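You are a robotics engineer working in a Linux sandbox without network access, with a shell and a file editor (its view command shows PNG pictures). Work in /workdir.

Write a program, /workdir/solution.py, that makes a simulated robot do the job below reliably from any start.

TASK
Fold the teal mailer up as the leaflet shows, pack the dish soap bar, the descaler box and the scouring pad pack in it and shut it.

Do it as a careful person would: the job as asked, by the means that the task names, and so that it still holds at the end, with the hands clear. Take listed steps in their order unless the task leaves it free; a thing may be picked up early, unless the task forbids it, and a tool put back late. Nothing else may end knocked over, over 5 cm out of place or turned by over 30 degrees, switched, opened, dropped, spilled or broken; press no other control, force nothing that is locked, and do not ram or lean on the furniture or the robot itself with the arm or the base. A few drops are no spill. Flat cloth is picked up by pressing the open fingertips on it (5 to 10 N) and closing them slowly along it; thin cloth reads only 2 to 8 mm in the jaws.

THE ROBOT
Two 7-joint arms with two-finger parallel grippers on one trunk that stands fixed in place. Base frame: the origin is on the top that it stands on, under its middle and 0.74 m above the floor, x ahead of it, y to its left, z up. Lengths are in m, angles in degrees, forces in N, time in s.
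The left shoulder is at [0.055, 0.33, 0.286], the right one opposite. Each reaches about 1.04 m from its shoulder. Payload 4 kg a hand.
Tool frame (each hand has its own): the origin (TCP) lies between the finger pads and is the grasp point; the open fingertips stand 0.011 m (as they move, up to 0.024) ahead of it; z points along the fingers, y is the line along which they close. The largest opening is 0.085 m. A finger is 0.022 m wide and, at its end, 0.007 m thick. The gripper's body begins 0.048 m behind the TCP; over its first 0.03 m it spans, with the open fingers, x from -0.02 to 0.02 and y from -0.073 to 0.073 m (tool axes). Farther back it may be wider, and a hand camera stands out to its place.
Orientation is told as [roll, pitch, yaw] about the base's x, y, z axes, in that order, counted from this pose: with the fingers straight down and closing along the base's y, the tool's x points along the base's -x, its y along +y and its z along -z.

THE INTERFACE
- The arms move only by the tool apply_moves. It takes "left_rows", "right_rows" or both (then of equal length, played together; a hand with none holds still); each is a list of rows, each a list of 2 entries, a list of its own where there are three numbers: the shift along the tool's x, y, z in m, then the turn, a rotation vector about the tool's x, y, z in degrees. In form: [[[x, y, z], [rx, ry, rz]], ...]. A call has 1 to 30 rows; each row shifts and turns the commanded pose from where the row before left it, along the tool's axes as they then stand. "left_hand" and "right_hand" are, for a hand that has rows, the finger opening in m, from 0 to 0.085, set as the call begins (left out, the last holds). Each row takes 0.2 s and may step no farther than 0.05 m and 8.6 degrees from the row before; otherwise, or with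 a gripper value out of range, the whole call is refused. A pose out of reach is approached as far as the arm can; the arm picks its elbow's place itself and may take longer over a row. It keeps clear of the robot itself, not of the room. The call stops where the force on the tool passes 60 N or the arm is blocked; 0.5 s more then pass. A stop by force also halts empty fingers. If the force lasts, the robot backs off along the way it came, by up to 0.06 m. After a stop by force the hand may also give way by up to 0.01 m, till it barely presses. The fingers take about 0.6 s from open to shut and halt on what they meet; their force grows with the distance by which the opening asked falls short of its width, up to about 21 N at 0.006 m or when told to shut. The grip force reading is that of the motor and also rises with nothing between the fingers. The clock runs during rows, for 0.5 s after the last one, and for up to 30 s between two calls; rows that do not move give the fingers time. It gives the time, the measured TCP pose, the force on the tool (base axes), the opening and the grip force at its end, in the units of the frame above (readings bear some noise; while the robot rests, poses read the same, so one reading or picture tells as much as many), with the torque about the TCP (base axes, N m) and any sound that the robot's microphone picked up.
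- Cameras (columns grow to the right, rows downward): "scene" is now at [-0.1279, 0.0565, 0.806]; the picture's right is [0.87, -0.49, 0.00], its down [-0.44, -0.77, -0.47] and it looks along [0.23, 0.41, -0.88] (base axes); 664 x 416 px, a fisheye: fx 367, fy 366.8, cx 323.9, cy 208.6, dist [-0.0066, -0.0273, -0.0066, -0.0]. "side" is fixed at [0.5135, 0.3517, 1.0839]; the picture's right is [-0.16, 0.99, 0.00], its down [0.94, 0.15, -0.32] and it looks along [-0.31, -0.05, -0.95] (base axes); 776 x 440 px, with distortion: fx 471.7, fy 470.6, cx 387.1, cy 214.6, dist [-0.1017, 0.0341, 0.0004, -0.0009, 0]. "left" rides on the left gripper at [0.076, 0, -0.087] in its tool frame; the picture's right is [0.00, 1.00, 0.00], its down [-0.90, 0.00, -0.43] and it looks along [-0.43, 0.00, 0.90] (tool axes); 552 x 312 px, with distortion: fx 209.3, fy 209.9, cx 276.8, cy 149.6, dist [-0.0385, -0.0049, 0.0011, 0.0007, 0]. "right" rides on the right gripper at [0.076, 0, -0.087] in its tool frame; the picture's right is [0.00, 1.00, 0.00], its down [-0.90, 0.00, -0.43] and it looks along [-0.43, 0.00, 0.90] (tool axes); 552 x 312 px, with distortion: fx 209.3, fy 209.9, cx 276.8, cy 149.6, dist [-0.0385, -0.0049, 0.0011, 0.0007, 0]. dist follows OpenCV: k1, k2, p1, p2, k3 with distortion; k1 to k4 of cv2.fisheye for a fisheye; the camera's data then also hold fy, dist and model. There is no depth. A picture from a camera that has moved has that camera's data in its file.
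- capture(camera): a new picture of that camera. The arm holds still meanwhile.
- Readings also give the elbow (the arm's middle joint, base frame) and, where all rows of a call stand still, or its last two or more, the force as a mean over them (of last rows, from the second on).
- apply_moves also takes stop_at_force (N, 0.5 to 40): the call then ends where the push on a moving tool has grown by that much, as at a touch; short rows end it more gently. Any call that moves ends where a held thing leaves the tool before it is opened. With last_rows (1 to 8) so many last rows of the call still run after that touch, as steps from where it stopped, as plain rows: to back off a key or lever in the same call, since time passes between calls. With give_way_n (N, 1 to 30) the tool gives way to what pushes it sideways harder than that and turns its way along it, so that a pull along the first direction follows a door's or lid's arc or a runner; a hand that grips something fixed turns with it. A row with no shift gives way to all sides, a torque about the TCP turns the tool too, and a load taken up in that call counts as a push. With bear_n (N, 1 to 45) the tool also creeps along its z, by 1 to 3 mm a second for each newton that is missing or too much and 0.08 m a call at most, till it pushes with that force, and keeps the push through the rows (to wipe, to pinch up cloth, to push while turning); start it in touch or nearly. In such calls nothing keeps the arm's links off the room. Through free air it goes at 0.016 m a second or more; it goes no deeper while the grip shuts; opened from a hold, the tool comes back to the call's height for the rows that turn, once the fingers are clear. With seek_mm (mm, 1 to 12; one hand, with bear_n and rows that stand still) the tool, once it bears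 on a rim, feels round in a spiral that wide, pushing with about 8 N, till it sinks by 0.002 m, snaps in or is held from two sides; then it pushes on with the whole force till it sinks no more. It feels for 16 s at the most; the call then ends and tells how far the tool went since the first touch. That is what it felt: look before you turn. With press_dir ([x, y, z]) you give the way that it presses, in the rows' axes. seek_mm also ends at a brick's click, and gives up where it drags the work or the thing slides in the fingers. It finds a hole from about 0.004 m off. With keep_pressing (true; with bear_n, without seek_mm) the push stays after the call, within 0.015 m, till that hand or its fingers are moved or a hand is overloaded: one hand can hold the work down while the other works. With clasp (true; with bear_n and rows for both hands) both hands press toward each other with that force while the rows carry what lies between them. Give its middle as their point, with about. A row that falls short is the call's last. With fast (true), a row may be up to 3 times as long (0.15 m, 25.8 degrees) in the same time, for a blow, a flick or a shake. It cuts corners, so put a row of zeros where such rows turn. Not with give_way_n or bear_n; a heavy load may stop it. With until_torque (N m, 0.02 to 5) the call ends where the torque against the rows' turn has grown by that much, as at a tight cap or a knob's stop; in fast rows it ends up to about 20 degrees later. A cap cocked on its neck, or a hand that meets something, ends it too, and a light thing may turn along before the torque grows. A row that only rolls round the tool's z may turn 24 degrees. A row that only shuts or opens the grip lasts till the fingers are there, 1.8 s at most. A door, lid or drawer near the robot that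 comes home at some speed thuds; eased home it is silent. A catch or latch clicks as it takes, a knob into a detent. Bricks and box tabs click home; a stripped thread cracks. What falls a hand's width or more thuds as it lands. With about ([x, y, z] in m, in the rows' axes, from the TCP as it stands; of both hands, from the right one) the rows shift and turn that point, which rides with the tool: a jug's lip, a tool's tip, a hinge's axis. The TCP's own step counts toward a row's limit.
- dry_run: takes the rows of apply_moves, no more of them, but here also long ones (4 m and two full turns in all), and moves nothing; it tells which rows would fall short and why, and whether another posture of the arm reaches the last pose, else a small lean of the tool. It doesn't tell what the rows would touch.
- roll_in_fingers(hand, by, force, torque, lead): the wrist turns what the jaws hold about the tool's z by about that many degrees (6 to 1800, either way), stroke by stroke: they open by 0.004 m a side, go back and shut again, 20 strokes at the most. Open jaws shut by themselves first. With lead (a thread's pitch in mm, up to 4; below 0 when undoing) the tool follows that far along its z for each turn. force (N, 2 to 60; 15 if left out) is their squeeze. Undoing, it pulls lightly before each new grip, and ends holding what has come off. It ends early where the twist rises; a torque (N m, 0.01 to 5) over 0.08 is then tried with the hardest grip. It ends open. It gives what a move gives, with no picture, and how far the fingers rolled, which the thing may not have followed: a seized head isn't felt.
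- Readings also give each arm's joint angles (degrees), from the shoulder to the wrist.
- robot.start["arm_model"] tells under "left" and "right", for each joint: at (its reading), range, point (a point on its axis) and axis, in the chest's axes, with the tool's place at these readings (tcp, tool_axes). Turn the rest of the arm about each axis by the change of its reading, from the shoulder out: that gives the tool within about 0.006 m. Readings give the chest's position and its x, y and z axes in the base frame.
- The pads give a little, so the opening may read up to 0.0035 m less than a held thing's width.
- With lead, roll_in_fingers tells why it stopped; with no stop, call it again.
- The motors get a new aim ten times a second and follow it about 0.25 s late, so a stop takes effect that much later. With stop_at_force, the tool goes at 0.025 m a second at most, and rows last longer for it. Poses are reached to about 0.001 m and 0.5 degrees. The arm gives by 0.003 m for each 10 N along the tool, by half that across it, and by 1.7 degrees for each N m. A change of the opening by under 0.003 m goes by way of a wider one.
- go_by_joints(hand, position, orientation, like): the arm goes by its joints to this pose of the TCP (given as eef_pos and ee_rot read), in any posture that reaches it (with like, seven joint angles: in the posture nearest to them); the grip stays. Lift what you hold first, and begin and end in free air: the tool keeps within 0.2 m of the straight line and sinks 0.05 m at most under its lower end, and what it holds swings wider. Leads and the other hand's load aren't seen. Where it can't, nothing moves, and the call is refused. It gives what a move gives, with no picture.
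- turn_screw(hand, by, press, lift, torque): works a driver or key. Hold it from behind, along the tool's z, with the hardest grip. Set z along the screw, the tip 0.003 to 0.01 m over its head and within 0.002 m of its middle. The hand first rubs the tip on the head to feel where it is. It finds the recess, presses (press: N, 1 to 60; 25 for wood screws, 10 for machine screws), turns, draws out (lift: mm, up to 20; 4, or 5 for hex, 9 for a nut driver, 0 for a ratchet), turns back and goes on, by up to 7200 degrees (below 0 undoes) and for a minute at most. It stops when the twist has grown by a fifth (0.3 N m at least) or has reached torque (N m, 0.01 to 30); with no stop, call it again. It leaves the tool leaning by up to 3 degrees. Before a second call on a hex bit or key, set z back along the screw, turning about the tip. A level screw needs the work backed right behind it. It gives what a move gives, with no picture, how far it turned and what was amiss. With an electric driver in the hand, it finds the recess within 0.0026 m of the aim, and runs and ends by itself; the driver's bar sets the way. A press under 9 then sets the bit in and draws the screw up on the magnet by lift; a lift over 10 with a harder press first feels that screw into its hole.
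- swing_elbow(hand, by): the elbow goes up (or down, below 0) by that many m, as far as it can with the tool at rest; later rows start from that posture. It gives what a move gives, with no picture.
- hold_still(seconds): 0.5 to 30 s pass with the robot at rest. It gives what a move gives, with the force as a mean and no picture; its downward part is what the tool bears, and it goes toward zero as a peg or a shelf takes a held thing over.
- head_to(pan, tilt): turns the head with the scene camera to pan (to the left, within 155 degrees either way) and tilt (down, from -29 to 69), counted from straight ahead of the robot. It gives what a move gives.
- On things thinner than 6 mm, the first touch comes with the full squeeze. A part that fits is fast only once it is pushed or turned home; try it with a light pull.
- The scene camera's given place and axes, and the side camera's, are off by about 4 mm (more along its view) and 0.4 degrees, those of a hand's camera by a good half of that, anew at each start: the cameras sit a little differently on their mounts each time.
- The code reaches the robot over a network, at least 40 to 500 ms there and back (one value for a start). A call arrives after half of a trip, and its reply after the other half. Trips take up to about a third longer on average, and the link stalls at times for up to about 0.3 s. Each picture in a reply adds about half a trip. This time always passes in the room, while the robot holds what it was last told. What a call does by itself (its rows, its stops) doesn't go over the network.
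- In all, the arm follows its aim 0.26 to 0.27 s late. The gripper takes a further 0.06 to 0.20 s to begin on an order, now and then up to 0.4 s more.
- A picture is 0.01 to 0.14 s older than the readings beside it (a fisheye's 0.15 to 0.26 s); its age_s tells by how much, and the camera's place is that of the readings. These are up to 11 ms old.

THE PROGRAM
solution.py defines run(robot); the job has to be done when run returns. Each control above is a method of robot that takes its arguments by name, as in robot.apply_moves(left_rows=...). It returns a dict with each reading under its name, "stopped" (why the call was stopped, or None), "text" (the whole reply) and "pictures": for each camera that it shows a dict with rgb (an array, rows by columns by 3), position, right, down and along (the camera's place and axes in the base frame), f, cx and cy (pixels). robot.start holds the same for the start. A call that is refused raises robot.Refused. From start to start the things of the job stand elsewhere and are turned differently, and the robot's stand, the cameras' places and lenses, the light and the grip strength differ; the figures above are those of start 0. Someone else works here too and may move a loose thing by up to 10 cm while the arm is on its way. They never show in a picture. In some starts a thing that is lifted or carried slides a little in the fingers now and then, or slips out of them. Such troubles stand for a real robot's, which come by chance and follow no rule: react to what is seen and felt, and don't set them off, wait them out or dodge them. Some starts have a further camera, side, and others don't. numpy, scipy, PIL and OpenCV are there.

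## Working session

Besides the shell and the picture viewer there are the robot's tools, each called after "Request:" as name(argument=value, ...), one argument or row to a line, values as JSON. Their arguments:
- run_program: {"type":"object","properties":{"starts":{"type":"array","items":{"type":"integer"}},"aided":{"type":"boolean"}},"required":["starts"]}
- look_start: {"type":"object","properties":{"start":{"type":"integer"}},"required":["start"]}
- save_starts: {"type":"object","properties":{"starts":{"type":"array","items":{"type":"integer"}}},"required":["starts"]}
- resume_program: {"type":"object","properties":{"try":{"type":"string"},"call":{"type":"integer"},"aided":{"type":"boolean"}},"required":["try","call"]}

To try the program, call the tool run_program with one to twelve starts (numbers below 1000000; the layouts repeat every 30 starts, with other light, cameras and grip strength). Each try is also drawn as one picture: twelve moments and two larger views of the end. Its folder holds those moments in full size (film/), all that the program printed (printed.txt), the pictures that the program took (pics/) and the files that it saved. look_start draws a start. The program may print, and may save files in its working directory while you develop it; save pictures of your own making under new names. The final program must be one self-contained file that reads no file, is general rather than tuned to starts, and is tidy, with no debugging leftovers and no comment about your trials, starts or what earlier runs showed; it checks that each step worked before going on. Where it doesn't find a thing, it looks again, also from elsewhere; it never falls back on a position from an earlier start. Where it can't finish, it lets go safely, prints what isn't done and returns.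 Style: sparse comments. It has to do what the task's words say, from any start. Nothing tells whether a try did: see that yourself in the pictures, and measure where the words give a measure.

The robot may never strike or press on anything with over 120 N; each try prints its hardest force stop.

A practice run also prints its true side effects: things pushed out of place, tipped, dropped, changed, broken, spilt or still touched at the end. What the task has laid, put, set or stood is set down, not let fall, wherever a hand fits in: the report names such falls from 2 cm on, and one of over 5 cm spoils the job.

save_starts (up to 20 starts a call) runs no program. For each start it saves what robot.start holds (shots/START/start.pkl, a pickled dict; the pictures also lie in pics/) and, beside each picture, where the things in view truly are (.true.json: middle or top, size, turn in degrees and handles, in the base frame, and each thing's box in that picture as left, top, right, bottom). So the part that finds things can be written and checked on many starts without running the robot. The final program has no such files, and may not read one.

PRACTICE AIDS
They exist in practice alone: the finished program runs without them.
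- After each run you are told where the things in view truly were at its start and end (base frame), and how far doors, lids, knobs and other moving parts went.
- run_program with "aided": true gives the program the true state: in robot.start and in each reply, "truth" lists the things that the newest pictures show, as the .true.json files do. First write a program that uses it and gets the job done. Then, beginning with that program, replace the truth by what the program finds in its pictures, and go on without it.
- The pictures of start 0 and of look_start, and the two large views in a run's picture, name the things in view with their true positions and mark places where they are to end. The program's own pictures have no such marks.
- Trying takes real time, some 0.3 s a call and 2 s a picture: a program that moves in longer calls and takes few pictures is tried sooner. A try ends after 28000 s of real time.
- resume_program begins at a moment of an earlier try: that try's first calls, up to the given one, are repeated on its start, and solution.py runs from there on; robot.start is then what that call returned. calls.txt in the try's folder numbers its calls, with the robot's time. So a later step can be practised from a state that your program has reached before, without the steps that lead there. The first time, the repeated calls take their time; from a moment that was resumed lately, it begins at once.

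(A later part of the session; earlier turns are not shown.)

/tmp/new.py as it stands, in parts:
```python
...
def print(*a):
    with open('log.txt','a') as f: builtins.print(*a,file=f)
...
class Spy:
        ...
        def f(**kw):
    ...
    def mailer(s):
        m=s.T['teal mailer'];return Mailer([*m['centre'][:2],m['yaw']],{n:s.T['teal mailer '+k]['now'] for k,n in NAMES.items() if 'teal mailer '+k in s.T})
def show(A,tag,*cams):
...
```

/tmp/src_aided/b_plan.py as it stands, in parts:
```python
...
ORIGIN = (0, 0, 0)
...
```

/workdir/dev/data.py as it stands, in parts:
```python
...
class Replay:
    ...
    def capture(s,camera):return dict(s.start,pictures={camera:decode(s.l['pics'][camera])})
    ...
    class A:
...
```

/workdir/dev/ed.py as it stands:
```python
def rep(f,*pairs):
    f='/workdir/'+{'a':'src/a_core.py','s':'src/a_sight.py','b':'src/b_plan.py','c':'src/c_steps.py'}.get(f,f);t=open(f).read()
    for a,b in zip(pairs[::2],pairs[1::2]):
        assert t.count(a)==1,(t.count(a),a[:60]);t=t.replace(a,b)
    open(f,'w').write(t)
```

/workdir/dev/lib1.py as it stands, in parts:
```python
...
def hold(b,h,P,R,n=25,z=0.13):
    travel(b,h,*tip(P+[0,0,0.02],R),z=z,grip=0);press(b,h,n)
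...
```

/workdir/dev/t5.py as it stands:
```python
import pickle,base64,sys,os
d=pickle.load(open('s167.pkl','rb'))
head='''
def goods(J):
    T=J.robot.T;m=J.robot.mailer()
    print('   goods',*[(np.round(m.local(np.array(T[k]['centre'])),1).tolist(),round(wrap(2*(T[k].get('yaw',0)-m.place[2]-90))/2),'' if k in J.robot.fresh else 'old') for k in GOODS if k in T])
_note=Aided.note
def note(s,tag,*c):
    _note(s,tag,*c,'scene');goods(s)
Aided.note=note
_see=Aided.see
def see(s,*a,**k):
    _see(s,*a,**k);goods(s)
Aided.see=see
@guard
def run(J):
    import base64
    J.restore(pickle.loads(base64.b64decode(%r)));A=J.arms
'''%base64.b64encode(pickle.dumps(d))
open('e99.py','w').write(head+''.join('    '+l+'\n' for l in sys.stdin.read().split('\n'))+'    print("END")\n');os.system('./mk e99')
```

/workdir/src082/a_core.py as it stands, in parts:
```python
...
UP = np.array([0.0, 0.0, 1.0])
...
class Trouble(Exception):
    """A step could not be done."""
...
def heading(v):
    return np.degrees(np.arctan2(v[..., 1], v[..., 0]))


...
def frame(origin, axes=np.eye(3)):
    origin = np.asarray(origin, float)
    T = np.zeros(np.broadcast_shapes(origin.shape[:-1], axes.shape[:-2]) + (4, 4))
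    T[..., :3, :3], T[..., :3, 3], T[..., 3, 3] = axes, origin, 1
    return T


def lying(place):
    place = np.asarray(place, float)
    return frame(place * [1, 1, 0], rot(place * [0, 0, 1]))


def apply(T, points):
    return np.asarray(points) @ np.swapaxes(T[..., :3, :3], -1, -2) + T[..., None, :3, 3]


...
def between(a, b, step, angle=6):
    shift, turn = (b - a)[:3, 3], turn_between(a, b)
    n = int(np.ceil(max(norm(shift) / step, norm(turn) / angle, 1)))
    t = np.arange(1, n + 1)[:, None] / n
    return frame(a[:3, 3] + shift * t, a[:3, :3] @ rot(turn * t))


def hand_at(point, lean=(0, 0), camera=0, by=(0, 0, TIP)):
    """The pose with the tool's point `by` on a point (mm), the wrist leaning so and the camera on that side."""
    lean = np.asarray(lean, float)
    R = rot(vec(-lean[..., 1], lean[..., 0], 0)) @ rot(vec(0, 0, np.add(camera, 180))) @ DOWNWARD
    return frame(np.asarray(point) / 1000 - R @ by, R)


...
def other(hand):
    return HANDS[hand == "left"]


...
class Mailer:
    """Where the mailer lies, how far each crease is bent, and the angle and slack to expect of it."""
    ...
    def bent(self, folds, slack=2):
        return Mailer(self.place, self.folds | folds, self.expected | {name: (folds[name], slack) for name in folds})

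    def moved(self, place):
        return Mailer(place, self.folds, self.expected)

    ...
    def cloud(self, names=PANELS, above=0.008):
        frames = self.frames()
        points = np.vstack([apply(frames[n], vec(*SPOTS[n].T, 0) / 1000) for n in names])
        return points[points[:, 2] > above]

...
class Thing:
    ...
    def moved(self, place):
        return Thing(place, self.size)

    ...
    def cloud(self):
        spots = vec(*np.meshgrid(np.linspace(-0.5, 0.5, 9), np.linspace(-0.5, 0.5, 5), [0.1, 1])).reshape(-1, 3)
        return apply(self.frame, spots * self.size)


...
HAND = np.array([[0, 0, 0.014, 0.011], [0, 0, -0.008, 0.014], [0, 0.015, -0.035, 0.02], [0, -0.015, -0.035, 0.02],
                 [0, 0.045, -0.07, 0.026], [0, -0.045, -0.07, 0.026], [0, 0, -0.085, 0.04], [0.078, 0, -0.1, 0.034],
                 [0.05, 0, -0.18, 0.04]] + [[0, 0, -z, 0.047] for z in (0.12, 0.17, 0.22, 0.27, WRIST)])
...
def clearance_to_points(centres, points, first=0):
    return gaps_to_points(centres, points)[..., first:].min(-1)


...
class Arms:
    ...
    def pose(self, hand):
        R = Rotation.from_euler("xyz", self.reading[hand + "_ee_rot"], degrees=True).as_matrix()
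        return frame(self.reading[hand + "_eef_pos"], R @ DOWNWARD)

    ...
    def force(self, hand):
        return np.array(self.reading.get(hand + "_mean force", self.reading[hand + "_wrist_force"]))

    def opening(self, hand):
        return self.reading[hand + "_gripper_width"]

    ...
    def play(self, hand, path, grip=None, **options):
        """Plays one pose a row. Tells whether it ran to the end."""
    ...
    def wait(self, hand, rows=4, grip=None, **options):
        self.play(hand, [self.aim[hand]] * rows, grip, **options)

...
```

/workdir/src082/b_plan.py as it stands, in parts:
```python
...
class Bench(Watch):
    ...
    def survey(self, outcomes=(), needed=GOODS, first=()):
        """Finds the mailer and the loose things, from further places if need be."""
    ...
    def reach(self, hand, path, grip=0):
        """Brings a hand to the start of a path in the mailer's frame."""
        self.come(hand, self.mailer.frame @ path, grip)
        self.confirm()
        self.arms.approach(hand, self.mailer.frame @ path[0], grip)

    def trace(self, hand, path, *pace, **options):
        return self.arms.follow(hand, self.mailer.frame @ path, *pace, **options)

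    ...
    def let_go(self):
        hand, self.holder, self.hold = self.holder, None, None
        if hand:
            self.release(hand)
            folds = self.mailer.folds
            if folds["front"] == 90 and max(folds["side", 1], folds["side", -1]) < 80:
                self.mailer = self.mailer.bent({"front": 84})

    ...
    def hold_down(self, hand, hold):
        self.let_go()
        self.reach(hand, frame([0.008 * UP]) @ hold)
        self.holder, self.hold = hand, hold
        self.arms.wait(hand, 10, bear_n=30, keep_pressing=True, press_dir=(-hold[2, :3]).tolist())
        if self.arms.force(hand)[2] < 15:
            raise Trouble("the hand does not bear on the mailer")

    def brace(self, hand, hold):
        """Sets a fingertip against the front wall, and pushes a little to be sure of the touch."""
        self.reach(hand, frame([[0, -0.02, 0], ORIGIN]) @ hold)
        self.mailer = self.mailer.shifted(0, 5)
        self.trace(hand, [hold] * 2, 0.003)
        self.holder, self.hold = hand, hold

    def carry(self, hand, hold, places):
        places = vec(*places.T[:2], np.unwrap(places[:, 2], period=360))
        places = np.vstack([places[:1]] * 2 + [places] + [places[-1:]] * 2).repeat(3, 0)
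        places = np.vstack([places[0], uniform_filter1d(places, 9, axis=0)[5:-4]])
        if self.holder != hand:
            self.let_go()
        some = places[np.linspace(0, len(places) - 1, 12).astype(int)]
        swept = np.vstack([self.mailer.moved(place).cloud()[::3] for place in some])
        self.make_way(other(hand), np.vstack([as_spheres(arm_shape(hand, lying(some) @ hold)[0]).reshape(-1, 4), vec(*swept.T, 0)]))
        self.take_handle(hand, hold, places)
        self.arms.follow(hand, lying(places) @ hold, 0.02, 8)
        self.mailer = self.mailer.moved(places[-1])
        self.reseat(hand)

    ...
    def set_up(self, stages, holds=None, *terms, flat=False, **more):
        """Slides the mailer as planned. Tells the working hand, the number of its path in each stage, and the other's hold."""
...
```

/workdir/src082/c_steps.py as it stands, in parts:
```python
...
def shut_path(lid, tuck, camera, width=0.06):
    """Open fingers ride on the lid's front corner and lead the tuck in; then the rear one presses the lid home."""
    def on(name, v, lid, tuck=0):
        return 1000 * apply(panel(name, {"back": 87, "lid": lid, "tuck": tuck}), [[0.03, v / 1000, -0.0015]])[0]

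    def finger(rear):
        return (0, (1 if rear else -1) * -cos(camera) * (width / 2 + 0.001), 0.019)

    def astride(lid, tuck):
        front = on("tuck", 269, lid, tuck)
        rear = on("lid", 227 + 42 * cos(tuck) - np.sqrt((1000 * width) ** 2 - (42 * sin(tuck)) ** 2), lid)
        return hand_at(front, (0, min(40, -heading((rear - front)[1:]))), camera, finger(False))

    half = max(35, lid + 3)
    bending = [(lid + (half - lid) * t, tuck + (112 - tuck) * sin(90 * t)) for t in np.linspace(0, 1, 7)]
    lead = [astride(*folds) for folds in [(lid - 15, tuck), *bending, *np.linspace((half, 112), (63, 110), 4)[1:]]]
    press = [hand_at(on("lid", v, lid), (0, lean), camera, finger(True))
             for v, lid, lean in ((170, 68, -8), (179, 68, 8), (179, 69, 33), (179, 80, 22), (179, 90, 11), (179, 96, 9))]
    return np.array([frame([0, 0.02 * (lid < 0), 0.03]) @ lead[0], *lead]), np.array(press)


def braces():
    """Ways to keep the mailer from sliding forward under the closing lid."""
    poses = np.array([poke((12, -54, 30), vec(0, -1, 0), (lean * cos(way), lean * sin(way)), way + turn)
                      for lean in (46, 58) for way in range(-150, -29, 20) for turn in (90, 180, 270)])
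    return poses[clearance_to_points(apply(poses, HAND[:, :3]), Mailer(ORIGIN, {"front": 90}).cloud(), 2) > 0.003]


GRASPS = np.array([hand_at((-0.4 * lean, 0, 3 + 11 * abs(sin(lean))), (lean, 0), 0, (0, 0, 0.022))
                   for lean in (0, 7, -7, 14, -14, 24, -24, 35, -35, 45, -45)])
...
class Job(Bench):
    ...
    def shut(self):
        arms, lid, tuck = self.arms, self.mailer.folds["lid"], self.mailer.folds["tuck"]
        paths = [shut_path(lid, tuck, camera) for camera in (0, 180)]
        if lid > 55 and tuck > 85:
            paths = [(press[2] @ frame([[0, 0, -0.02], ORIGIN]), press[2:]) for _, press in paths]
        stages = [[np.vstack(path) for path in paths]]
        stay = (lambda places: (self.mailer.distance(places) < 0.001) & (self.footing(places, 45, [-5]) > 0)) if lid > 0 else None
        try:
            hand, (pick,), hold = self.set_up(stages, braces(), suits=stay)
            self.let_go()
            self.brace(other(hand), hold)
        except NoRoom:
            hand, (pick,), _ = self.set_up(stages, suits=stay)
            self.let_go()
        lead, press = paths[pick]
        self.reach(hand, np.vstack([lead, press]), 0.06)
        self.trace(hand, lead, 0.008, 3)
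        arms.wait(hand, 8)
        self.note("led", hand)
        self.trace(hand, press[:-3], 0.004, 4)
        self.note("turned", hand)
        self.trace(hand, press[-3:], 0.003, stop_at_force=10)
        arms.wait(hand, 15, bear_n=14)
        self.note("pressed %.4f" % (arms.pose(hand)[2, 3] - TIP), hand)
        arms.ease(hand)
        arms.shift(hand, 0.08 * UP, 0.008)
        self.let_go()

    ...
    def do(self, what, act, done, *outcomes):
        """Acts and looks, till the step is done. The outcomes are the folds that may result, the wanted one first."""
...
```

```bash
cd /workdir; d=$(ls -d runs/* | tail -1); echo $d; cut -c1-300 $d/log.txt; ls $d/film runs/084*/film; tail -4 $d/calls.txt; for d in runs/08[02]_*; do echo -n "${d:14} "; awk '{d=$2-t;t=$2; c=substr($4,1,1); if(c=="a")printf "%.1f ",d; else printf "%s",c}' $d/calls.txt | tail -c 150; echo; done
```

```text
runs/088_start167
now #1 t1329 L-0.1,-0.1,-0.0 R-0.9,0.6,2.3 M306,-198,-144 fr=90 ba=87 li=62 tu=111 w+=94 s+=90 t+=84 i+=95 fe-=90 w-=93 s-=90 t-=84 i-=96
 0.0609
turned #3 t1332 L-1.2,-3.9,-0.2 R0.4,2.0,4.0 M305,-197,-145 ba=91 li=59 tu=91
END
runs/084_start167/film:
00_1246s.png
01_1246s.png
02_1312s.png
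03_1312s.png
04_1312s.png
05_1312s.png
06_1332s.png
07_1332s.png
08_1332s.png
09_1332s.png
10_1332s.png
11_1332s.png

runs/088_start167/film:
00_1326s.png
01_1326s.png
02_1329s.png
03_1329s.png
04_1329s.png
05_1329s.png
06_1332s.png
07_1332s.png
08_1332s.png
09_1332s.png
10_1332s.png
11_1332s.png
769 1328.6 s apply_moves
770 1328.7 s capture
771 1331.8 s apply_moves
772 1331.8 s capture
150  ccc3.3 1.9 2.4 5.2 1.1 1.8 1.8 1.5 1.3 1.0 1.4 gggg1.2 ccc2.4 2.8 1.0 g1.1 ccc2.7 6.8 5.2 2.4 3.1 3.8 3.8 1.5 1.0 3.0 1.6 1.0 gg1.2 c1.3 1.4 g1.1 ccc
151 2 6.8 1.5 1.7 1.9 1.8 1.5 1.2 1.0 1.4 g1.2 1.0 ggggggg1.2 ccc2.2 2.8 1.0 gg1.1 ccc3.0 6.8 4.5 2.4 3.3 3.8 3.8 0.9 2.8 1.6 1.0 gggg1.1 c1.3 1.4 g1.1 cc
152 0 6.7 1.4 1.6 1.8 1.6 1.5 1.2 0.9 1.2 ggg1.0 0.9 gg1.0 ccc1.9 2.7 0.9 gg1.0 ccc3.2 6.7 4.4 2.3 3.0 3.6 3.7 1.0 0.8 2.7 1.5 0.8 gg1.1 c1.1 1.4 g1.0 ccc
153 2.0 2.1 5.8 2.6 1.9 1.8 1.6 1.3 1.1 1.4 ggg1.2 1.0 g1.1 ccc2.3 2.8 1.1 ggggg1.2 ccc3.1 6.9 4.4 2.4 3.1 3.8 3.8 1.0 3.1 1.7 1.0 gg1.2 c1.3 1.6 g1.2 ccc
154 cc2.8 1.9 2.0 6.7 1.5 1.6 1.7 1.8 1.5 1.3 1.0 1.2 ggg1.1 ccc2.2 2.6 0.9 gg1.1 ccc2.9 6.6 4.5 2.3 3.0 3.7 3.7 1.5 2.7 1.7 1.0 gggg1.1 c1.1 1.3 g1.1 ccc
155 4 6.7 2.2 1.7 1.7 1.8 1.5 1.3 1.0 1.4 ggg1.1 1.0 gg1.1 ccc2.1 2.7 1.1 gg1.2 ccc3.3 6.8 4.6 2.3 3.2 3.8 3.7 1.0 0.9 2.8 1.6 1.0 gg1.1 c1.2 1.4 g1.2 ccc
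156 1.0 gg1.0 ccc2.7 0.9 g1.1 c1.0 gg1.0 ccc6.5 g1.1 0.9 g1.1 cc9.1 g1.1 cc12.4 g1.1 cc15.9 gg1.0 cc26.7 g1.0 1.0 gg1.0 ccc2.7 0.9 g1.0 c1.1 gg1.1 ccc6.3 
157 cc2.9 1.9 2.0 6.7 1.4 1.1 1.6 1.6 1.5 1.1 1.0 1.2 gggg1.0 ccc2.2 2.7 0.9 gg1.0 ccc2.9 6.7 4.3 2.2 3.1 3.6 3.7 0.8 2.7 1.7 1.0 ggg1.0 c1.1 1.5 g1.0 ccc
160 .0 ccc2.8 1.8 2.2 6.1 1.5 1.6 1.8 1.4 1.3 0.9 1.1 ggg1.0 ccc1.9 2.6 0.8 gg1.0 ccc2.5 6.6 4.5 2.2 3.0 3.7 3.6 0.8 2.6 1.6 0.9 gggg0.9 c1.1 1.4 g1.0 ccc
162 1 6.7 1.5 1.1 1.6 1.5 1.5 1.2 1.0 1.2 ggg1.1 0.9 gg1.1 ccc2.0 2.7 1.0 gg1.1 ccc3.3 6.7 4.4 2.3 3.1 3.7 3.7 0.8 0.9 2.7 1.5 0.9 gg1.1 c1.2 1.7 g1.1 ccc
164 g1.1 ccc2.9 1.8 2.1 6.2 1.1 1.8 1.7 1.5 1.3 0.9 1.3 ggg1.0 ccc2.0 2.7 0.9 g1.0 ccc2.8 6.7 4.7 2.2 3.1 3.7 3.6 0.9 2.6 1.6 1.0 ggg1.1 c1.2 1.3 g1.1 ccc
165 9.8 g1.2 ccc3.0 2.0 2.4 6.7 3.0 1.7 1.8 1.0 ggg1.2 cc3.1 3.2 1.6 2.0 2.2 ggggg1.2 cc3.2 4.5 1.0 1.4 1.3 1.6 1.6 2.0 1.1 1.4 gg1.1 c1.3 1.5 g1.2 cc1.9 
166  ccc2.8 1.8 2.0 5.0 1.5 1.8 1.5 1.4 1.1 0.9 1.2 ggggg0.9 ccc2.1 2.6 0.8 gg1.0 ccc2.5 6.6 4.4 2.2 2.9 3.6 3.6 0.8 2.5 1.7 0.9 gggg1.1 c1.0 1.4 g1.0 ccc
167 .8 2.8 1.5 0.9 ggg1.0 c1.1 1.4 g1.0 ccc5.8 gggg1.0 ccc2.1 2.6 0.9 g1.0 ccc2.5 6.2 2.2 3.0 3.3 0.9 3.4 0.8 0.9 2.4 1.5 0.9 ggg1.0 c1.1 1.4 g1.0 ccc2.1 
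168 .3 6.7 2.2 1.1 1.7 1.8 1.5 1.2 1.0 1.3 ggg1.1 0.9 gg1.1 ccc2.1 2.8 1.0 gg1.2 ccc3.3 6.7 4.5 2.3 3.2 3.7 3.7 0.9 1.1 2.7 1.5 1.0 gg1.1 c1.2 1.5 g1.1 cc
169 2.7 1.8 2.0 6.6 2.0 1.0 1.8 1.4 1.4 1.1 0.9 1.2 gggg1.0 ccc2.0 2.6 0.9 gg1.0 ccc2.5 6.6 4.6 2.2 3.0 3.7 3.6 0.8 0.8 2.6 1.4 0.9 gg1.0 c1.0 1.4 g1.0 cc
170  ccc3.4 2.0 2.2 6.9 1.7 1.2 2.1 1.9 1.7 1.3 1.1 1.5 gggg1.3 ccc2.5 2.8 1.1 g1.3 ccc2.9 6.9 4.6 2.5 3.8 3.9 3.9 1.1 2.9 1.5 1.2 gg1.2 c1.4 1.6 g1.2 ccc
171 .2 6.6 2.0 1.1 1.5 1.6 1.4 1.1 0.9 1.2 ggg1.0 0.8 gg1.0 ccc2.0 2.6 0.9 gg0.9 ccc2.9 6.8 4.4 2.2 3.0 3.5 3.6 0.8 0.8 2.6 1.5 0.8 gg1.0 c1.0 1.4 g1.0 cc
172 6 6.9 1.8 1.5 2.5 2.0 1.9 1.6 1.2 1.7 ggg1.4 1.2 gg1.4 ccc2.4 3.0 1.3 gg1.3 ccc3.7 7.9 5.0 2.6 3.5 4.0 4.0 1.4 1.2 2.9 1.9 1.3 gg1.4 c1.6 1.8 g1.4 ccc
173 3.1 2.2 2.4 7.0 4.0 1.4 1.9 1.9 1.7 1.3 1.2 1.5 gggg1.2 ccc2.4 2.9 1.2 gg1.3 ccc3.0 6.9 4.7 2.5 3.3 3.9 3.9 1.1 1.1 2.9 1.7 1.1 gg1.3 c1.4 1.7 g1.3 cc
174 ccc3.0 1.9 2.1 6.7 2.1 1.1 1.7 1.7 1.5 1.2 0.9 1.3 gggg1.1 ccc2.4 2.7 1.0 gg1.1 ccc3.2 6.8 4.5 2.3 3.1 3.7 3.7 0.9 2.7 1.7 1.0 gg1.1 c1.3 1.5 g1.0 ccc
175 ccc3.2 1.8 2.1 6.9 2.7 1.1 1.7 1.7 1.5 1.1 1.0 1.2 gggg1.1 ccc2.3 2.7 0.9 gg1.1 ccc2.9 6.7 4.3 2.3 3.1 3.7 3.6 0.9 2.7 1.7 1.0 gg1.1 c1.2 1.5 g1.1 ccc
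176 1 cc2.9 1.9 2.1 6.7 3.9 1.6 1.7 1.7 1.5 1.4 1.0 1.3 gggg1.1 ccc2.2 2.7 1.0 gg1.1 ccc2.7 6.8 4.5 2.3 3.1 3.7 3.8 0.9 2.9 1.6 1.0 gg1.2 c1.2 1.5 g1.1 cc
177 8 2.2 6.6 2.0 1.9 1.7 1.6 1.4 1.1 0.8 1.2 ggg1.0 0.8 gg1.0 ccc1.9 2.6 0.9 gg1.0 ccc3.2 6.6 4.4 2.2 3.1 3.6 3.6 0.9 2.6 1.5 0.8 gg1.0 c1.0 1.4 g1.0 ccc
```

```bash
cd /workdir/dev; python3 t5.py <<'E'
show(A,'now','scene');m=J.robot.mailer();h='right';A.asked[h]=.06
lead,press=shut_path(-55,70,180);F=lying(np.array([*(A.pose(h)@np.linalg.inv(lead[-1]))[:2,3],-143.9]));A.aim[h]=F@lead[-1]
st=[A.aim[h],*(F@press[:3])];R=[pose for a,b in zip(st,st[1:]) for pose in between(a,b,.004,4)]
for p in R[:4],R[3:4],R[3:4],R[4:]:
    A.play(h,p);g=A.opening(h),A.reading['right_grip_force'];J.robot.capture(camera='scene');m=J.robot.mailer();P=np.linalg.inv(m.frame)@A.pose(h)
    print([m.folds[k] for k in('front','back','lid','tuck')],J.robot.T['teal mailer']['tilt'],np.round(m.axes.T@A.force(h),1),np.round(1e3*apply(P,[[0,.031,.019],[0,-.031,.019]])[:,1:],1).tolist(),g,A.opening(h),round(heading(P[1:3,1])),m.place)
    J.robot.capture(camera='right');J.robot.capture(camera='left')
E
```

```text
(no output)
```

Request:
resume_program(
  try="082_start167",
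  call=769,
  aided=true,
)

```text
start 167: the program ran to its end; ended at 1336 s after 17 calls; force stops 0; side effects: sink parcel front is still touched; sink parcel lid is still touched; picture: runs/089_start167/film.png
truly, at the start (base frame, m): teal mailer middle [0.307, -0.368, 0.002], turned 79.0 degrees; dish soap bar middle [0.266, 0.182, 0.009], turned -126.0 degrees; teal mailer inside top [0.303, -0.367, 0.003], turned 79.0 degrees; descaler box middle [0.149, 0.18, 0.008], turned -142.0 degrees; scouring pad pack middle [0.121, -0.036, 0.008], turned -91.0 degrees; teal mailer left front ear middle [0.372, -0.495, 0.002], turned to -0.0 degrees (shut 90.0, open 0.0); teal mailer left inner wall middle [0.268, -0.573, 0.002], turned to 0.0 degrees (shut 90.0, open 0.0); teal mailer left wall top middle [0.276, -0.535, 0.002], turned to 0.0 degrees (shut 90.0, open 0.0); teal mailer left outer wall middle [0.283, -0.496, 0.002], turned to -0.0 degrees (shut 90.0, open 0.0); union nut middle [0.36, 0.07, 0.013], turned 92.0 degrees; teal mailer front wall middle [0.395, -0.384, 0.002], turned to -0.0 degrees (shut 90.0, open 0.0); teal mailer right inner wall middle [0.346, -0.163, 0.002], turned to 0.0 degrees (shut 90.0, open 0.0); teal mailer left back ear middle [0.2, -0.463, 0.002], turned to 0.0 degrees (shut 90.0, open 0.0); teal mailer right wall top middle [0.339, -0.201, 0.002], turned to 0.0 degrees (shut 90.0, open 0.0); teal mailer right front ear middle [0.415, -0.273, 0.002], turned to -0.0 degrees (shut 90.0, open 0.0); teal mailer right outer wall middle [0.332, -0.24, 0.002], turned to -0.0 degrees (shut 90.0, open 0.0)
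truly, at the end (base frame, m): teal mailer middle [0.305, -0.197, 0.002], turned -144.0 degrees; teal mailer front wall middle [0.274, -0.155, 0.038], turned to 90.2 degrees (shut 90.0, open 0.0); teal mailer lid middle [0.308, -0.203, 0.099], turned to 60.6 degrees (shut 90.0, open 0.0); teal mailer tuck flap middle [0.279, -0.162, 0.09], turned to 108.9 degrees (shut 90.0, open 0.0); teal mailer right lid wing middle [0.236, -0.239, 0.075], turned to 94.0 degrees (shut 90.0, open 0.0); teal mailer right wall top middle [0.231, -0.25, 0.075], turned to 84.3 degrees (shut 90.0, open 0.0); teal mailer left lid wing middle [0.367, -0.146, 0.075], turned to 93.2 degrees (shut 90.0, open 0.0); teal mailer left inner wall middle [0.375, -0.147, 0.039], turned to 95.7 degrees (shut 90.0, open 0.0); teal mailer back wall middle [0.335, -0.239, 0.038], turned to 91.1 degrees (shut 90.0, open 0.0); teal mailer left outer wall middle [0.381, -0.143, 0.038], turned to 89.7 degrees (shut 90.0, open 0.0); teal mailer left wall top middle [0.378, -0.145, 0.075], turned to 83.7 degrees (shut 90.0, open 0.0); teal mailer right outer wall middle [0.229, -0.252, 0.038], turned to 89.7 degrees (shut 90.0, open 0.0); union nut middle [0.36, 0.07, 0.013], turned 92.0 degrees; mailer leaflet middle [-0.152, -0.271, 0.133], turned 87.0 degrees
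truly, parts that move: teal mailer left front ear turns from 90 (shut) to 0 (open) degrees: -0 at the start, -0 to 89.5 on the way, 89.5 at the end; teal mailer left inner wall turns from 90 (shut) to 0 (open) degrees: 0 at the start, 0 to 95.7 on the way, 95.7 at the end; teal mailer left wall top turns from 90 (shut) to 0 (open) degrees: 0 at the start, 0 to 83.8 on the way, 83.7 at the end; teal mailer left outer wall turns from 90 (shut) to 0 (open) degrees: -0 at the start, -0 to 89.7 on the way, 89.7 at the end; teal mailer front wall turns from 90 (shut) to 0 (open) degrees: -0 at the start, -0 to 90.3 on the way, 90.2 at the end; teal mailer right inner wall turns from 90 (shut) to 0 (open) degrees: 0 at the start, 0 to 95.2 on the way, 95.2 at the end; teal mailer left back ear turns from 90 (shut) to 0 (open) degrees: 0 at the start, 0 to 0 on the way, 0 at the end; teal mailer right wall top turns from 90 (shut) to 0 (open) degrees: 0 at the start, 0 to 84.3 on the way, 84.3 at the end
```

```bash
cd /workdir; d=$(ls -d runs/* | tail -1); echo $d; cut -c1-300 $d/log.txt; sed -n 314,427p src/b_plan.py; grep -n "^HANDLES\|^HAND \|^def pointing" -A7 src/*.py | head -50; sed -n 76,82p src/c_steps.py;  sed -n 252,260p src/c_steps.py; sed -n 187,199p src/b_plan.py; grep -n "def ease\|def leave\|def holds\|def approach" -A12 src/a_core.py
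```

```text
runs/089_start167
now #1 t1329 L-0.1,-0.1,-0.0 R-0.9,0.6,2.3 M306,-198,-144 fr=90 ba=87 li=62 tu=111 w+=94 s+=90 t+=84 i+=95 fe-=90 w-=93 s-=90 t-=84 i-=96
[90.3, 91.1, 58.0, 109.5] 1 [0.8 2.1 1.6] [[12.8, 98.4], [-49.1, 102.5]] (0.0609, 1.7) 0.0609 -4 [   0.305   -0.197 -144.   ]
[90.3, 91.1, 58.0, 109.5] 1 [1.  3.2 1.9] [[12.7, 98.3], [-49.2, 102.4]] (0.0609, 1.9) 0.0609 -4 [   0.305   -0.197 -144.   ]
[90.3, 91.1, 58.0, 109.5] 1 [0.7 3.3 1.8] [[12.7, 98.3], [-49.1, 102.4]] (0.0609, 1.6) 0.0609 -4 [   0.305   -0.197 -144.   ]
[90.3, 91.1, 60.5, 108.9] 0 [-0.2  2.1  4.5] [[10.2, 98.2], [-42.0, 131.7]] (0.0604, 0.3) 0.0604 -33 [   0.305   -0.197 -144.   ]
END
    def free_places(self):
        """A grid of places through the present one, and how much room the mailer has in each."""
        (x, y, yaw), pitch = self.mailer.place, 0.025 - 0.001 * len(self.failed)
        xs, ys = (at + pitch * np.arange(min((low - at) // pitch, -2), max((high - at) // pitch, 2) + 1)
                  for at, low, high in ((x, 0.1, 0.5), (y, -0.48, 0.15)))
        places = vec(*np.meshgrid(xs, ys, yaw + np.linspace(0, 360, 30 + len(self.failed), False), indexing="ij"))
        here = (np.abs(xs - x).argmin(), np.abs(ys - y).argmin(), 0)
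        room = self.room_at(places)
        escape = 0.008 - 0.2 * self.mailer.distance(places)
        room = np.min([np.maximum(gap, np.minimum(gap - gap[here] + escape, 0.005)) for gap in room], 0)
        room[[0, -1]] = room[:, [0, -1]] = -1
        return places, room, here

    def sliding_costs(self, flat):
        places, room, here = self.free_places()
        cost, toll = np.full((2, len(GRIPS)) + room.shape, np.inf, np.float32)
        for i, (hand, hold) in enumerate(GRIPS):
            held = self.holder == hand and np.allclose(self.hold, hold)
            if not held and abs(hold[0, 2]) > 0.1 and 30 < self.mailer.folds["side", np.sign(hold[0, 3])] < 78:
                continue
            if flat:
                cost[i][here], toll[i, ..., 0] = REGRIP, 1 + cramped(room[..., 0]) / 20
                continue
            spare = self.arms.shape(hand, self.mailer.frame @ hold @ frame([-0.058 * UP, ORIGIN]))[1].min()
            cost[i][here] = 0 if held else REGRIP + np.interp(spare, [-0.1, 0, 0.015], [2000, 80, 0])
            poses = (lying(places[room > 0]) @ hold)[:, None]
            q = posture(hand, poses)
            spare = np.where((np.abs(q[..., 4]) < 120) & (q[..., 5] > 15), self.arms.shape(hand, poses)[1], -1)[:, 0]
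            toll[i][room > 0] = 1 + cramped(np.minimum(spare, room[room > 0])) / 20
        return places, spread(cost, toll), here

    def arm_along(self, hand, path):
        """As arm_shape, but the fingertips may sink below the table's top only beyond its front edge."""
        centres, room = self.arms.shape(hand, path)
        tips = path[..., :3, 3] + TIP * path[..., :3, 2]
        return centres, np.where(tips[..., 2] < -0.004, np.minimum(room, 2 * (self.beyond(tips) - 0.022)), room)

    def plan(self, stages, holds=None, shapes=({},), suits=None, hands=HANDS, flat=False):
        """Finds where a hand can follow one path of each stage while the other has one of the holds.

        The shapes are the folds that the mailer goes through.
        """
        places, cost, here = self.sliding_costs(flat)
        fits = np.isfinite(cost.min(0)) & (suits(places) if suits else self.footing(places, 82, [-20]) > 0)
        fits[fits] = self.room_at(places[fits], shapes)[0] > 0
        cells, best, clutter = np.argwhere(fits), Plan(np.inf), self.clutter()
        if not len(cells):
            return best
        frames, fares = lying(places[tuple(cells.T)]), cost[(slice(None), *cells.T)] + 10 * (cells != here).any(-1)
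        dislike = sum(25 * (mailer.distance(places[tuple(cells.T)]) < 0.05) for mailer in self.failed[1:])
        if holds is HANDLES:
            fares = [fares[[grip[0] != hand for grip in GRIPS]] for hand in hands]
        else:
            fares = [fares.min(0, keepdims=True) * (cells != here).any(-1)] * len(hands)
        fares = np.array(fares) + dislike
        rough = [np.min([np.max([self.arm_along(hand, frames[:, None] @ thinned(path, 5))[1].min(-1) for path in stage], 0)
                         for stage in stages], 0) for hand in hands]
        bounds = np.min(fares, 1) + cramped(np.array(rough))
        for h, c in zip(*np.unravel_index(np.argsort(bounds, None)[:1500], bounds.shape)):
            if bounds[h, c] >= best.cost - 3:
                break
            hand, cell = hands[h], tuple(cells[c])
            arms = [[self.arm_along(hand, frames[c] @ path) for path in stage] for stage in stages]
            picks = [np.argmax([min(spare.min(), 0.025) for _, spare in stage]) for stage in arms]
            centres, spare = map(np.concatenate, zip(*(stage[i] for stage, i in zip(arms, picks))))
            totals = fares[h][:, c] + cramped(min(spare.min(), clearance_to_points(centres, clutter).min() + 0.005))
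            if holds is not None and totals.min() < best.cost:
                holding, spare = (x[:, 0] for x in arm_shape(other(hand), (frames[c] @ holds)[:, None]))
                spare = [spare, clearance(holding, as_spheres(centres[::2]).reshape(-1, 4)), clearance_to_points(holding, clutter),
                         self.on_table(holding[:, 0]) + np.where(holds[:, 2, 3] > 0.04, 1, -0.01)]
                totals = totals + cramped(np.min(spare, 0)) + 20 * (1 + holds[:, 2, 2])
            if totals.min() < best.cost:
                i = totals.argmin()
                grip = HANDS.index(other(hand)) * len(HANDLES) + i if holds is HANDLES else cost[(slice(None), *cell)].argmin()
                legs = [(*GRIPS[g], places[tuple(np.transpose(leg))]) for g, leg in legs_to(cost, (grip, *cell))]
                best = Plan(totals[i], hand, picks, None if holds is None else holds[i], legs)
        return best

    def set_up(self, stages, holds=None, *terms, flat=False, **more):
        """Slides the mailer as planned. Tells the working hand, the number of its path in each stage, and the other's hold."""
        for _ in range(8):
            plan = self.plan(stages, holds, *terms, flat=flat, **more)
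            if plan.cost == np.inf:
                raise NoRoom("no place where the hands can do the step")
            if not (flat and plan.legs):
                break
            self.drag(plan.legs[-1][2][-1])
        else:
            raise Trouble("the blank does not follow the finger")
        for leg in plan.legs:
            self.carry(*leg)
        if holds is HANDLES:
            self.take_handle(other(plan.hand), plan.hold, [self.mailer.place])
        return plan.hand, plan.picks, plan.hold

    def haul_path(self, hand, starts, ends, but):
        """The lowest good way for a held thing from one of these poses to its partner, and that pair's number."""
        points, t = self.obstacles(but), np.linspace(0, 1, 25)[:, None]
        low, shunned = points[len(self.walls):], self.things.get("nut", Thing((9, 9, 0), ORIGIN)).place[:2]
        vias = vec(*np.meshgrid(np.arange(0.1, 0.75, 0.1), np.arange(-0.4, 0.65, 0.1)), 0).reshape(-1, 1, 3)
        ways = []
        for i, (a, b) in enumerate(zip(starts, ends)):
            line = (1 - t) ** 2 * a[:3, 3] + 2 * t * (1 - t) * vias + t ** 2 * b[:3, 3]
            below = np.where(norm(line[..., None, :2] - low[:, :2]) < 0.095, low[:, 2], 0).max(-1, initial=0)
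            line[..., 2] = a[2, 3] + below + 0.015
            paths = frame(line, a[:3, :3] @ rot(turn_between(a, b) * t))
            centres, room = arm_shape(hand, paths)
            room = np.minimum(room, self.arms.shape(hand, b[None])[1])
            cost = (cramped(np.minimum(room, clearance_to_points(centres, points, 4)).min(-1)) + 300 * below.mean(-1)
                    + 30 * norm(np.diff(line, axis=1)).sum(-1) + 600 * np.maximum(0.06 - self.on_table(line), 0).mean(-1)
                    + 1000 * np.maximum(0.14 - norm(line[..., :2] - shunned), 0).mean(-1))
            ways.append((cost.min() + 100 * (1 + a[2, 2]), i, np.array([a, *paths[cost.argmin()], b])))
        cost, i, path = min(ways, default=(np.inf, None, None))
        return (i, path) if cost < np.inf else (None, None)
src/a_core.py:233:HAND = np.array([[0, 0, 0.014, 0.011], [0, 0, -0.008, 0.014], [0, 0.015, -0.035, 0.02], [0, -0.015, -0.035, 0.02],
src/a_core.py-234-                 [0, 0.045, -0.07, 0.026], [0, -0.045, -0.07, 0.026], [0, 0, -0.085, 0.04], [0.078, 0, -0.1, 0.034],
src/a_core.py-235-                 [0.05, 0, -0.18, 0.04]] + [[0, 0, -z, 0.047] for z in (0.12, 0.17, 0.22, 0.27, WRIST)])
src/a_core.py-236-RADII = np.r_[HAND[:, 3], [0.05] * 9]
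src/a_core.py-237-COLUMNS = {"left": (0.06, 0.33, 0, 0.27, 0.048), "right": (0.06, -0.33, 0, 0.27, 0.048),
src/a_core.py-238-           "foot": (0, 0, 0, 0.08, 0.05), "mast": (-0.02, 0, 0, 0.75, 0.04), "head": (0, 0, 0.82, 0.82, 0.13)}
src/a_core.py-239-
src/a_core.py-240-
--
src/b_plan.py:8:HANDLES = np.array([hand_at((u, -52.5, 38), (lean, 0), camera)
src/b_plan.py-9-                    for u, lean in ((-45, -28), (-45, 0), (45, 0), (45, 28)) for camera in (0, 180)])
src/b_plan.py-10-GRIPS = [(hand, hold) for hand in HANDS for hold in HANDLES]
src/b_plan.py-11-MOVES = [(axis, way) for axis in (1, 2, 3) for way in (1, -1)]
src/b_plan.py-12-REGRIP = 25
src/b_plan.py-13-Plan = namedtuple("Plan", "cost hand picks hold legs", defaults=[None] * 4)
src/b_plan.py-14-
src/b_plan.py-15-
src/b_plan.py:16:def pointing(points, leans=(18, 36), step=45):
src/b_plan.py-17-    leans = [(0, 0)] + [(lean * cos(a), lean * sin(a)) for lean in leans for a in range(0, 360, step)]
src/b_plan.py-18-    choices = [(point, lean, camera) for point in points for lean in leans for camera in range(0, 360, 90)]
src/b_plan.py-19-    return hand_at(*map(np.array, zip(*choices)))
src/b_plan.py-20-
src/b_plan.py-21-
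src/b_plan.py-22-def pressing(points, shapes):
src/b_plan.py-23-    """Ways to hold the mailer down on one of these points, clear of it in all these shapes."""


def ear_holds(s):
    """Pinches of an open back ear, which keep the back wall upright while a fingertip bears on the flat side."""
    return np.array([hand_at((118 * s, 52.5, 4.5 + 11 * sin(lean)), (lean * s, 0), 90 - 90 * s) for lean in (40, 45)])


    def hold_by_ear(self, hand, hold):
        self.let_go()
        self.pinch(hand, [hold], (0, 0.009, 0))
        self.holder, self.hold = hand, hold
        self.mailer = self.mailer.bent({"back": 88}, 5)
        for grip in (0.008, 0):
            self.arms.wait(hand, 7, grip, bear_n=14, keep_pressing=True, press_dir=(-hold[2, :3]).tolist())

    def lock_side(self, s):

    def see(self, *terms, **more):
        """A hand at the front wall tells better than the pictures where that is."""
        super().see(*terms, **more)
        if self.holder and self.hold[1, 3] < -0.04:
            pose = self.arms.pose(self.holder) @ np.linalg.inv(self.hold)
            felt = self.mailer.moved((*pose[:2, 3], heading(pose[:, 0])))
            felt = felt.shifted(felt.local(self.mailer.at(0, 0, 0))[0], 0)
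            if felt.distance(self.mailer.place) < 0.02:
                self.mailer = felt
            if norm((self.mailer.frame - pose)[:3, 3]) > 0.012:
                self.hold = np.linalg.inv(self.mailer.frame) @ self.arms.pose(self.holder)

352:    def holds(self, hand):
353-        return self.opening(hand) > self.asked[hand] + 0.0015
354-
355-    def shape(self, hand, path):
356-        """As arm_shape, with no room near a pose that this arm has failed at."""
357-        centres, room = arm_shape(hand, path)
358-        for pose in (pose for arm, pose in self.barred if arm == hand):
359-            room = np.minimum(room, norm(centres[..., :len(HAND), :] - apply(pose, HAND[:, :3])).max(-1) - 0.05)
360-        return centres, room
361-
362-    def play(self, hand, path, grip=None, **options):
363-        """Plays one pose a row. Tells whether it ran to the end."""
364-        holding = self.holds(hand) and self.asked[hand] == 0 and grip is None
--
446:    def ease(self, hand):
447-        """Takes a downward push off."""
448-        for _ in range(4):
449-            push = self.force(hand)[2]
450-            if push < 4:
451-                break
452-            self.aim[hand] = self.pose(hand)
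453-            self.shift(hand, UP * min(0.0004 * push + 0.002, 0.014), 0.007)
454-            self.aim[hand] = self.pose(hand)
455-
456:    def leave(self, hand, points):
457-        with suppress(FellShort):
458-            self.ease(hand)
459-            self.follow(hand, [self.way_out(hand, self.aim[hand], points, self.opening(hand))], 0.03)
460-
461-    def travel(self, hand, path, points, grip=0):
462-        """Goes round the other arm, the mast and these points to free air before a path, in a posture that suits it."""
463-        self.leave(hand, points)
464-        if self.opening(hand) > 0.01:
465-            self.wait(hand, 1, 0)
466-        if self.opening(hand) > 0.0015:
467-            self.wait(hand, 3, 0)
468-        if self.holds(hand):
--
507:    def approach(self, hand, pose, grip=None):
508-        way = (self.aim[hand] - pose)[:3, 3]
509-        self.follow(hand, [self.aim[hand]] * (2 if grip else 0) + [frame(way * t) @ pose for t in (0.2, 0.06, 0)], 0.025, grip=grip)
```

```bash
cd /workdir/dev; sed -n 22,32p ../src/b_plan.py; sed -n 168,177p ../src/c_steps.py; grep -n "hold_down\|brace" ../src/*.py aid.py fake.py; grep -n "def way_out" -A14 ../src/a_core.py; sed -n 111,136p ../src/a_core.py | grep -n "tuck\|wing"; cat ed.py fk
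```

```text
def pressing(points, shapes):
    """Ways to hold the mailer down on one of these points, clear of it in all these shapes."""
    holds, swept = pointing(points), np.vstack([Mailer(ORIGIN, folds).cloud() for folds in shapes])
    return holds[clearance_to_points(apply(holds, HAND[:, :3]), swept) > 0.008]


def thinned(path, count=7):
    return path[np.union1d(np.linspace(0, len(path) - 1, count).round().astype(int), path[:, 2, 3].argmin())]


def cramped(room):
    def raise_front(self):
        paths = [wall_path(-1, lean, 35 * s, tilt * s, turn) for lean, tilt in ((0, 0), (0, 20), (28, 0), (28, 15))
                 for s in (1, -1) for turn in (0, 180)]
        shapes = [{"front": a} for a in range(10, 150, 15)]
        hand, (pick,), hold = self.set_up([[np.vstack(path) for path in paths]], pressing([(-65, 38, 3), (65, 38, 3)], shapes),
                                          shapes, lambda places: True, flat=True)
        self.hold_down(other(hand), hold)
        self.push_wall(hand, *paths[pick], -1)

    def raise_back(self):
../src/b_plan.py:256:    def hold_down(self, hand, hold):
../src/b_plan.py:264:    def brace(self, hand, hold):
../src/c_steps.py:130:def braces():
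../src/c_steps.py:174:        self.hold_down(other(hand), hold)
../src/c_steps.py:187:        self.hold_down(other(hand), hold)
../src/c_steps.py:481:            hand, (pick,), hold = self.set_up(stages, braces(), suits=stay)
../src/c_steps.py:483:            self.brace(other(hand), hold)
433:    def way_out(self, hand, pose, points, grip):
434-        """A pose in free air that a straight move joins to this one."""
435-        ways = unit([UP, -pose[:3, 2]] + [[cos(a), sin(a), z] for a in range(0, 360, 30) for z in (0.25, 1, 2.5)])
436-        lengths = np.arange(0, 0.2, 0.015)
437-        poses = frame(ways[:, None] * lengths[:, None]) @ pose
438-        centres, room = arm_shape(hand, poses)
439-        fingers = [apply(poses, HAND[:4, :3] * [1, 0.5, 1] + [0, y, 0]) for y in (grip / 2, -grip / 2)]
440-        unfolded = 2 * norm(centres[..., len(HAND) - 1, :] - SHOULDER[hand]) - 0.465  # a fully folded arm throws its elbow aside
441-        gaps = [self.gaps(hand, centres, points), vec(room + 0.06, unfolded)] + [gaps_to_points(part, points) for part in (centres, *fingers)]
442-        gaps = np.minimum(np.concatenate(gaps, -1), 0.07)
443-        squeeze = np.maximum.accumulate(np.maximum(np.minimum(gaps[:, :1], 0.02) - gaps, 0).max(-1), 1)
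444-        return poses.reshape(-1, 4, 4)[np.argmax(gaps.min(-1) - 5 * squeeze - 0.05 * lengths)]
445-
446-    def ease(self, hand):
447-        """Takes a downward push off."""
10:        "tuck": ("lid", (0, 227), (1, 0), mirrored((77, 227), (77, 283), (64, 296))),
16:        "wing": ("lid", 82, [(82, 128), (120, 143), (144.5, 171), (144.5, 199), (82, 222)]),
def rep(f,*pairs):
    f='/workdir/'+{'a':'src/a_core.py','s':'src/a_sight.py','b':'src/b_plan.py','c':'src/c_steps.py'}.get(f,f);t=open(f).read()
    for a,b in zip(pairs[::2],pairs[1::2]):
        assert t.count(a)==1,(t.count(a),a[:60]);t=t.replace(a,b)
    open(f,'w').write(t)
#!/bin/bash
# dev/fk "a,b" "c,d" [filter]
cd /workdir; F=${3:-"python3 /workdir/dev/fsum.py"}
python3 dev/fake.py s "($1,)" "$F" > /tmp/f1.txt 2>&1 &
python3 dev/fake.py s "($2,)" "$F" > /tmp/f2.txt 2>&1; wait; cat /tmp/f1.txt /tmp/f2.txt
```

```bash
cd /workdir/dev; export OMP_NUM_THREADS=1 OPENBLAS_NUM_THREADS=1; python3 - <<'E'
from ed import rep
t=open('../src/c_steps.py').read()
old=t[t.index('def braces():'):t.index('GRASPS = ')]
rep('c',old,'''def rim_holds():
    """Ways to bear on a side wall's rim, clear of the swinging lid."""
    holds = np.array([hand_at((s * 99, 0, 75), (s * lean, aside), 90 - 90 * s + turn)
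                      for s in (1, -1) for lean in (18, 27) for aside in (-18, 0, 18) for turn in (-35, 0, 35)])
    swept = np.vstack([Mailer(ORIGIN, {"back": 87, "lid": lid, ("back ear", 1): 90, ("back ear", -1): 90, ("wing", 1): 90, ("wing", -1): 90}).cloud()
                       for lid in range(-60, 91, 10)])
    return holds[clearance_to_points(apply(holds, HAND[:, :3]), swept, 2) > 0.006]


''',
'''            hand, (pick,), hold = self.set_up(stages, braces(), suits=stay)
            self.let_go()
            self.brace(other(hand), hold)
''','''            hand, (pick,), hold = self.set_up(stages, rim_holds(), suits=stay)
            self.hold_down(other(hand), hold, 20, hold[:3, 2])
''',
'((170, 68, -8), (179, 68, 8), (179, 69, 33), (179, 80, 22), (179, 90, 11), (179, 96, 9))','((170, 69, -4), (173, 72, 10), (176, 75, 28), (179, 82, 20), (179, 90, 11), (179, 96, 9))',
'self.trace(hand, press[:-3], 0.004, 4)','self.trace(hand, press[:-3], 0.002, 2)')
t=open('../src/b_plan.py').read()
old=t[t.index('    def hold_down('):t.index('    def carry(')]
rep('b',old,'''    def hold_down(self, hand, hold, force=30, way=-UP):
        self.let_go()
        self.reach(hand, frame([-0.008 * way]) @ hold)
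        self.holder, self.hold = hand, hold
        self.arms.wait(hand, 10, bear_n=force, keep_pressing=True, press_dir=(way @ hold[:3, :3]).tolist())
        if self.arms.force(hand)[2] < force / 2:
            raise Trouble("the hand does not bear on the mailer")

''')
E
python3 - <<'E'
from data import *
H=rim_holds();print(len(H));print(np.round([[*h[:2,2],heading(h[:,0])] for h in H[:len(H)//2]],2).tolist())
E
cat > r788.txt <<'E'
J.mailer=J.mailer.moved(np.array([.305,-.197,215])).bent({'back':87,'lid':28,'tuck':74},8) if A.reading['time_s']>1300 else J.mailer
O=[{"back": 86 + lid / 20, "lid": lid, "tuck": tuck} for lid, tuck in ((92, 87), (62, 106), (46, 62), (22, 74), (-55, 71))]
J.survey(O)
n=[0]
def done(f):
    n[0]+=1;return f['lid']>85 or n[0]>1
J.do("shutting the lid", J.shut, done, *O)
E
python3 t5.py < r788.txt
```

```text
24
[[-0.3, 0.3, 2.92], [-0.31, 0.0, -0.0], [-0.3, -0.3, -2.92], [-0.45, 0.3, -35.24], [-0.45, 0.3, 4.62], [-0.45, 0.3, 38.09], [-0.45, 0.0, -38.16], [-0.45, 0.0, -0.0], [-0.45, 0.0, 38.16], [-0.45, -0.3, -38.09], [-0.45, -0.3, -4.62], [-0.45, -0.3, 35.24]]
```

Request:
resume_program(
  try="082_start167",
  call=788,
  aided=true,
)

```text
start 167: the program ran to its end; ended at 1423 s after 44 calls; force stops 0; side effects: none; picture: runs/090_start167/film.png
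truly, at the start (base frame, m): teal mailer middle [0.307, -0.368, 0.002], turned 79.0 degrees; dish soap bar middle [0.266, 0.182, 0.009], turned -126.0 degrees; teal mailer inside top [0.303, -0.367, 0.003], turned 79.0 degrees; descaler box middle [0.149, 0.18, 0.008], turned -142.0 degrees; scouring pad pack middle [0.121, -0.036, 0.008], turned -91.0 degrees; teal mailer left front ear middle [0.372, -0.495, 0.002], turned to -0.0 degrees (shut 90.0, open 0.0); teal mailer left inner wall middle [0.268, -0.573, 0.002], turned to 0.0 degrees (shut 90.0, open 0.0); teal mailer left wall top middle [0.276, -0.535, 0.002], turned to 0.0 degrees (shut 90.0, open 0.0); teal mailer left outer wall middle [0.283, -0.496, 0.002], turned to -0.0 degrees (shut 90.0, open 0.0); union nut middle [0.36, 0.07, 0.013], turned 92.0 degrees; teal mailer front wall middle [0.395, -0.384, 0.002], turned to -0.0 degrees (shut 90.0, open 0.0); teal mailer right inner wall middle [0.346, -0.163, 0.002], turned to 0.0 degrees (shut 90.0, open 0.0); teal mailer left back ear middle [0.2, -0.463, 0.002], turned to 0.0 degrees (shut 90.0, open 0.0); teal mailer right wall top middle [0.339, -0.201, 0.002], turned to 0.0 degrees (shut 90.0, open 0.0); teal mailer right front ear middle [0.415, -0.273, 0.002], turned to -0.0 degrees (shut 90.0, open 0.0); teal mailer right outer wall middle [0.332, -0.24, 0.002], turned to -0.0 degrees (shut 90.0, open 0.0)
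truly, at the end (base frame, m): teal mailer middle [0.303, -0.199, 0.002], turned -146.0 degrees; teal mailer right wall top middle [0.228, -0.249, 0.075], turned to 84.3 degrees (shut 90.0, open 0.0); teal mailer lid middle [0.303, -0.199, 0.073], turned to 90.2 degrees (shut 90.0, open 0.0); teal mailer back wall middle [0.332, -0.242, 0.038], turned to 91.0 degrees (shut 90.0, open 0.0); teal mailer left wall top middle [0.378, -0.149, 0.075], turned to 83.6 degrees (shut 90.0, open 0.0); teal mailer right inner wall middle [0.231, -0.247, 0.039], turned to 95.2 degrees (shut 90.0, open 0.0); teal mailer right outer wall middle [0.225, -0.251, 0.038], turned to 89.7 degrees (shut 90.0, open 0.0); teal mailer tuck flap middle [0.275, -0.158, 0.039], turned to 89.5 degrees (shut 90.0, open 0.0); teal mailer front wall middle [0.273, -0.155, 0.038], turned to 89.2 degrees (shut 90.0, open 0.0); teal mailer left inner wall middle [0.375, -0.151, 0.039], turned to 95.8 degrees (shut 90.0, open 0.0); teal mailer left outer wall middle [0.381, -0.147, 0.038], turned to 89.7 degrees (shut 90.0, open 0.0); union nut middle [0.36, 0.07, 0.013], turned 92.0 degrees
truly, parts that move: teal mailer left front ear turns from 90 (shut) to 0 (open) degrees: -0 at the start, -0 to -0 on the way, -0 at the end; teal mailer left inner wall turns from 90 (shut) to 0 (open) degrees: 0 at the start, 0 to 95.8 on the way, 95.8 at the end; teal mailer left wall top turns from 90 (shut) to 0 (open) degrees: 0 at the start, 0 to 83.8 on the way, 83.6 at the end; teal mailer left outer wall turns from 90 (shut) to 0 (open) degrees: -0 at the start, -0 to 90.3 on the way, 89.7 at the end; teal mailer front wall turns from 90 (shut) to 0 (open) degrees: -0 at the start, -0 to 90.5 on the way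, 89.2 at the end; teal mailer right inner wall turns from 90 (shut) to 0 (open) degrees: 0 at the start, 0 to 95.2 on the way, 95.2 at the end; teal mailer left back ear turns from 90 (shut) to 0 (open) degrees: 0 at the start, 0 to 0 on the way, 0 at the end; teal mailer right wall top turns from 90 (shut) to 0 (open) degrees: 0 at the start, 0 to 84.3 on the way, 84.3 at the end
```

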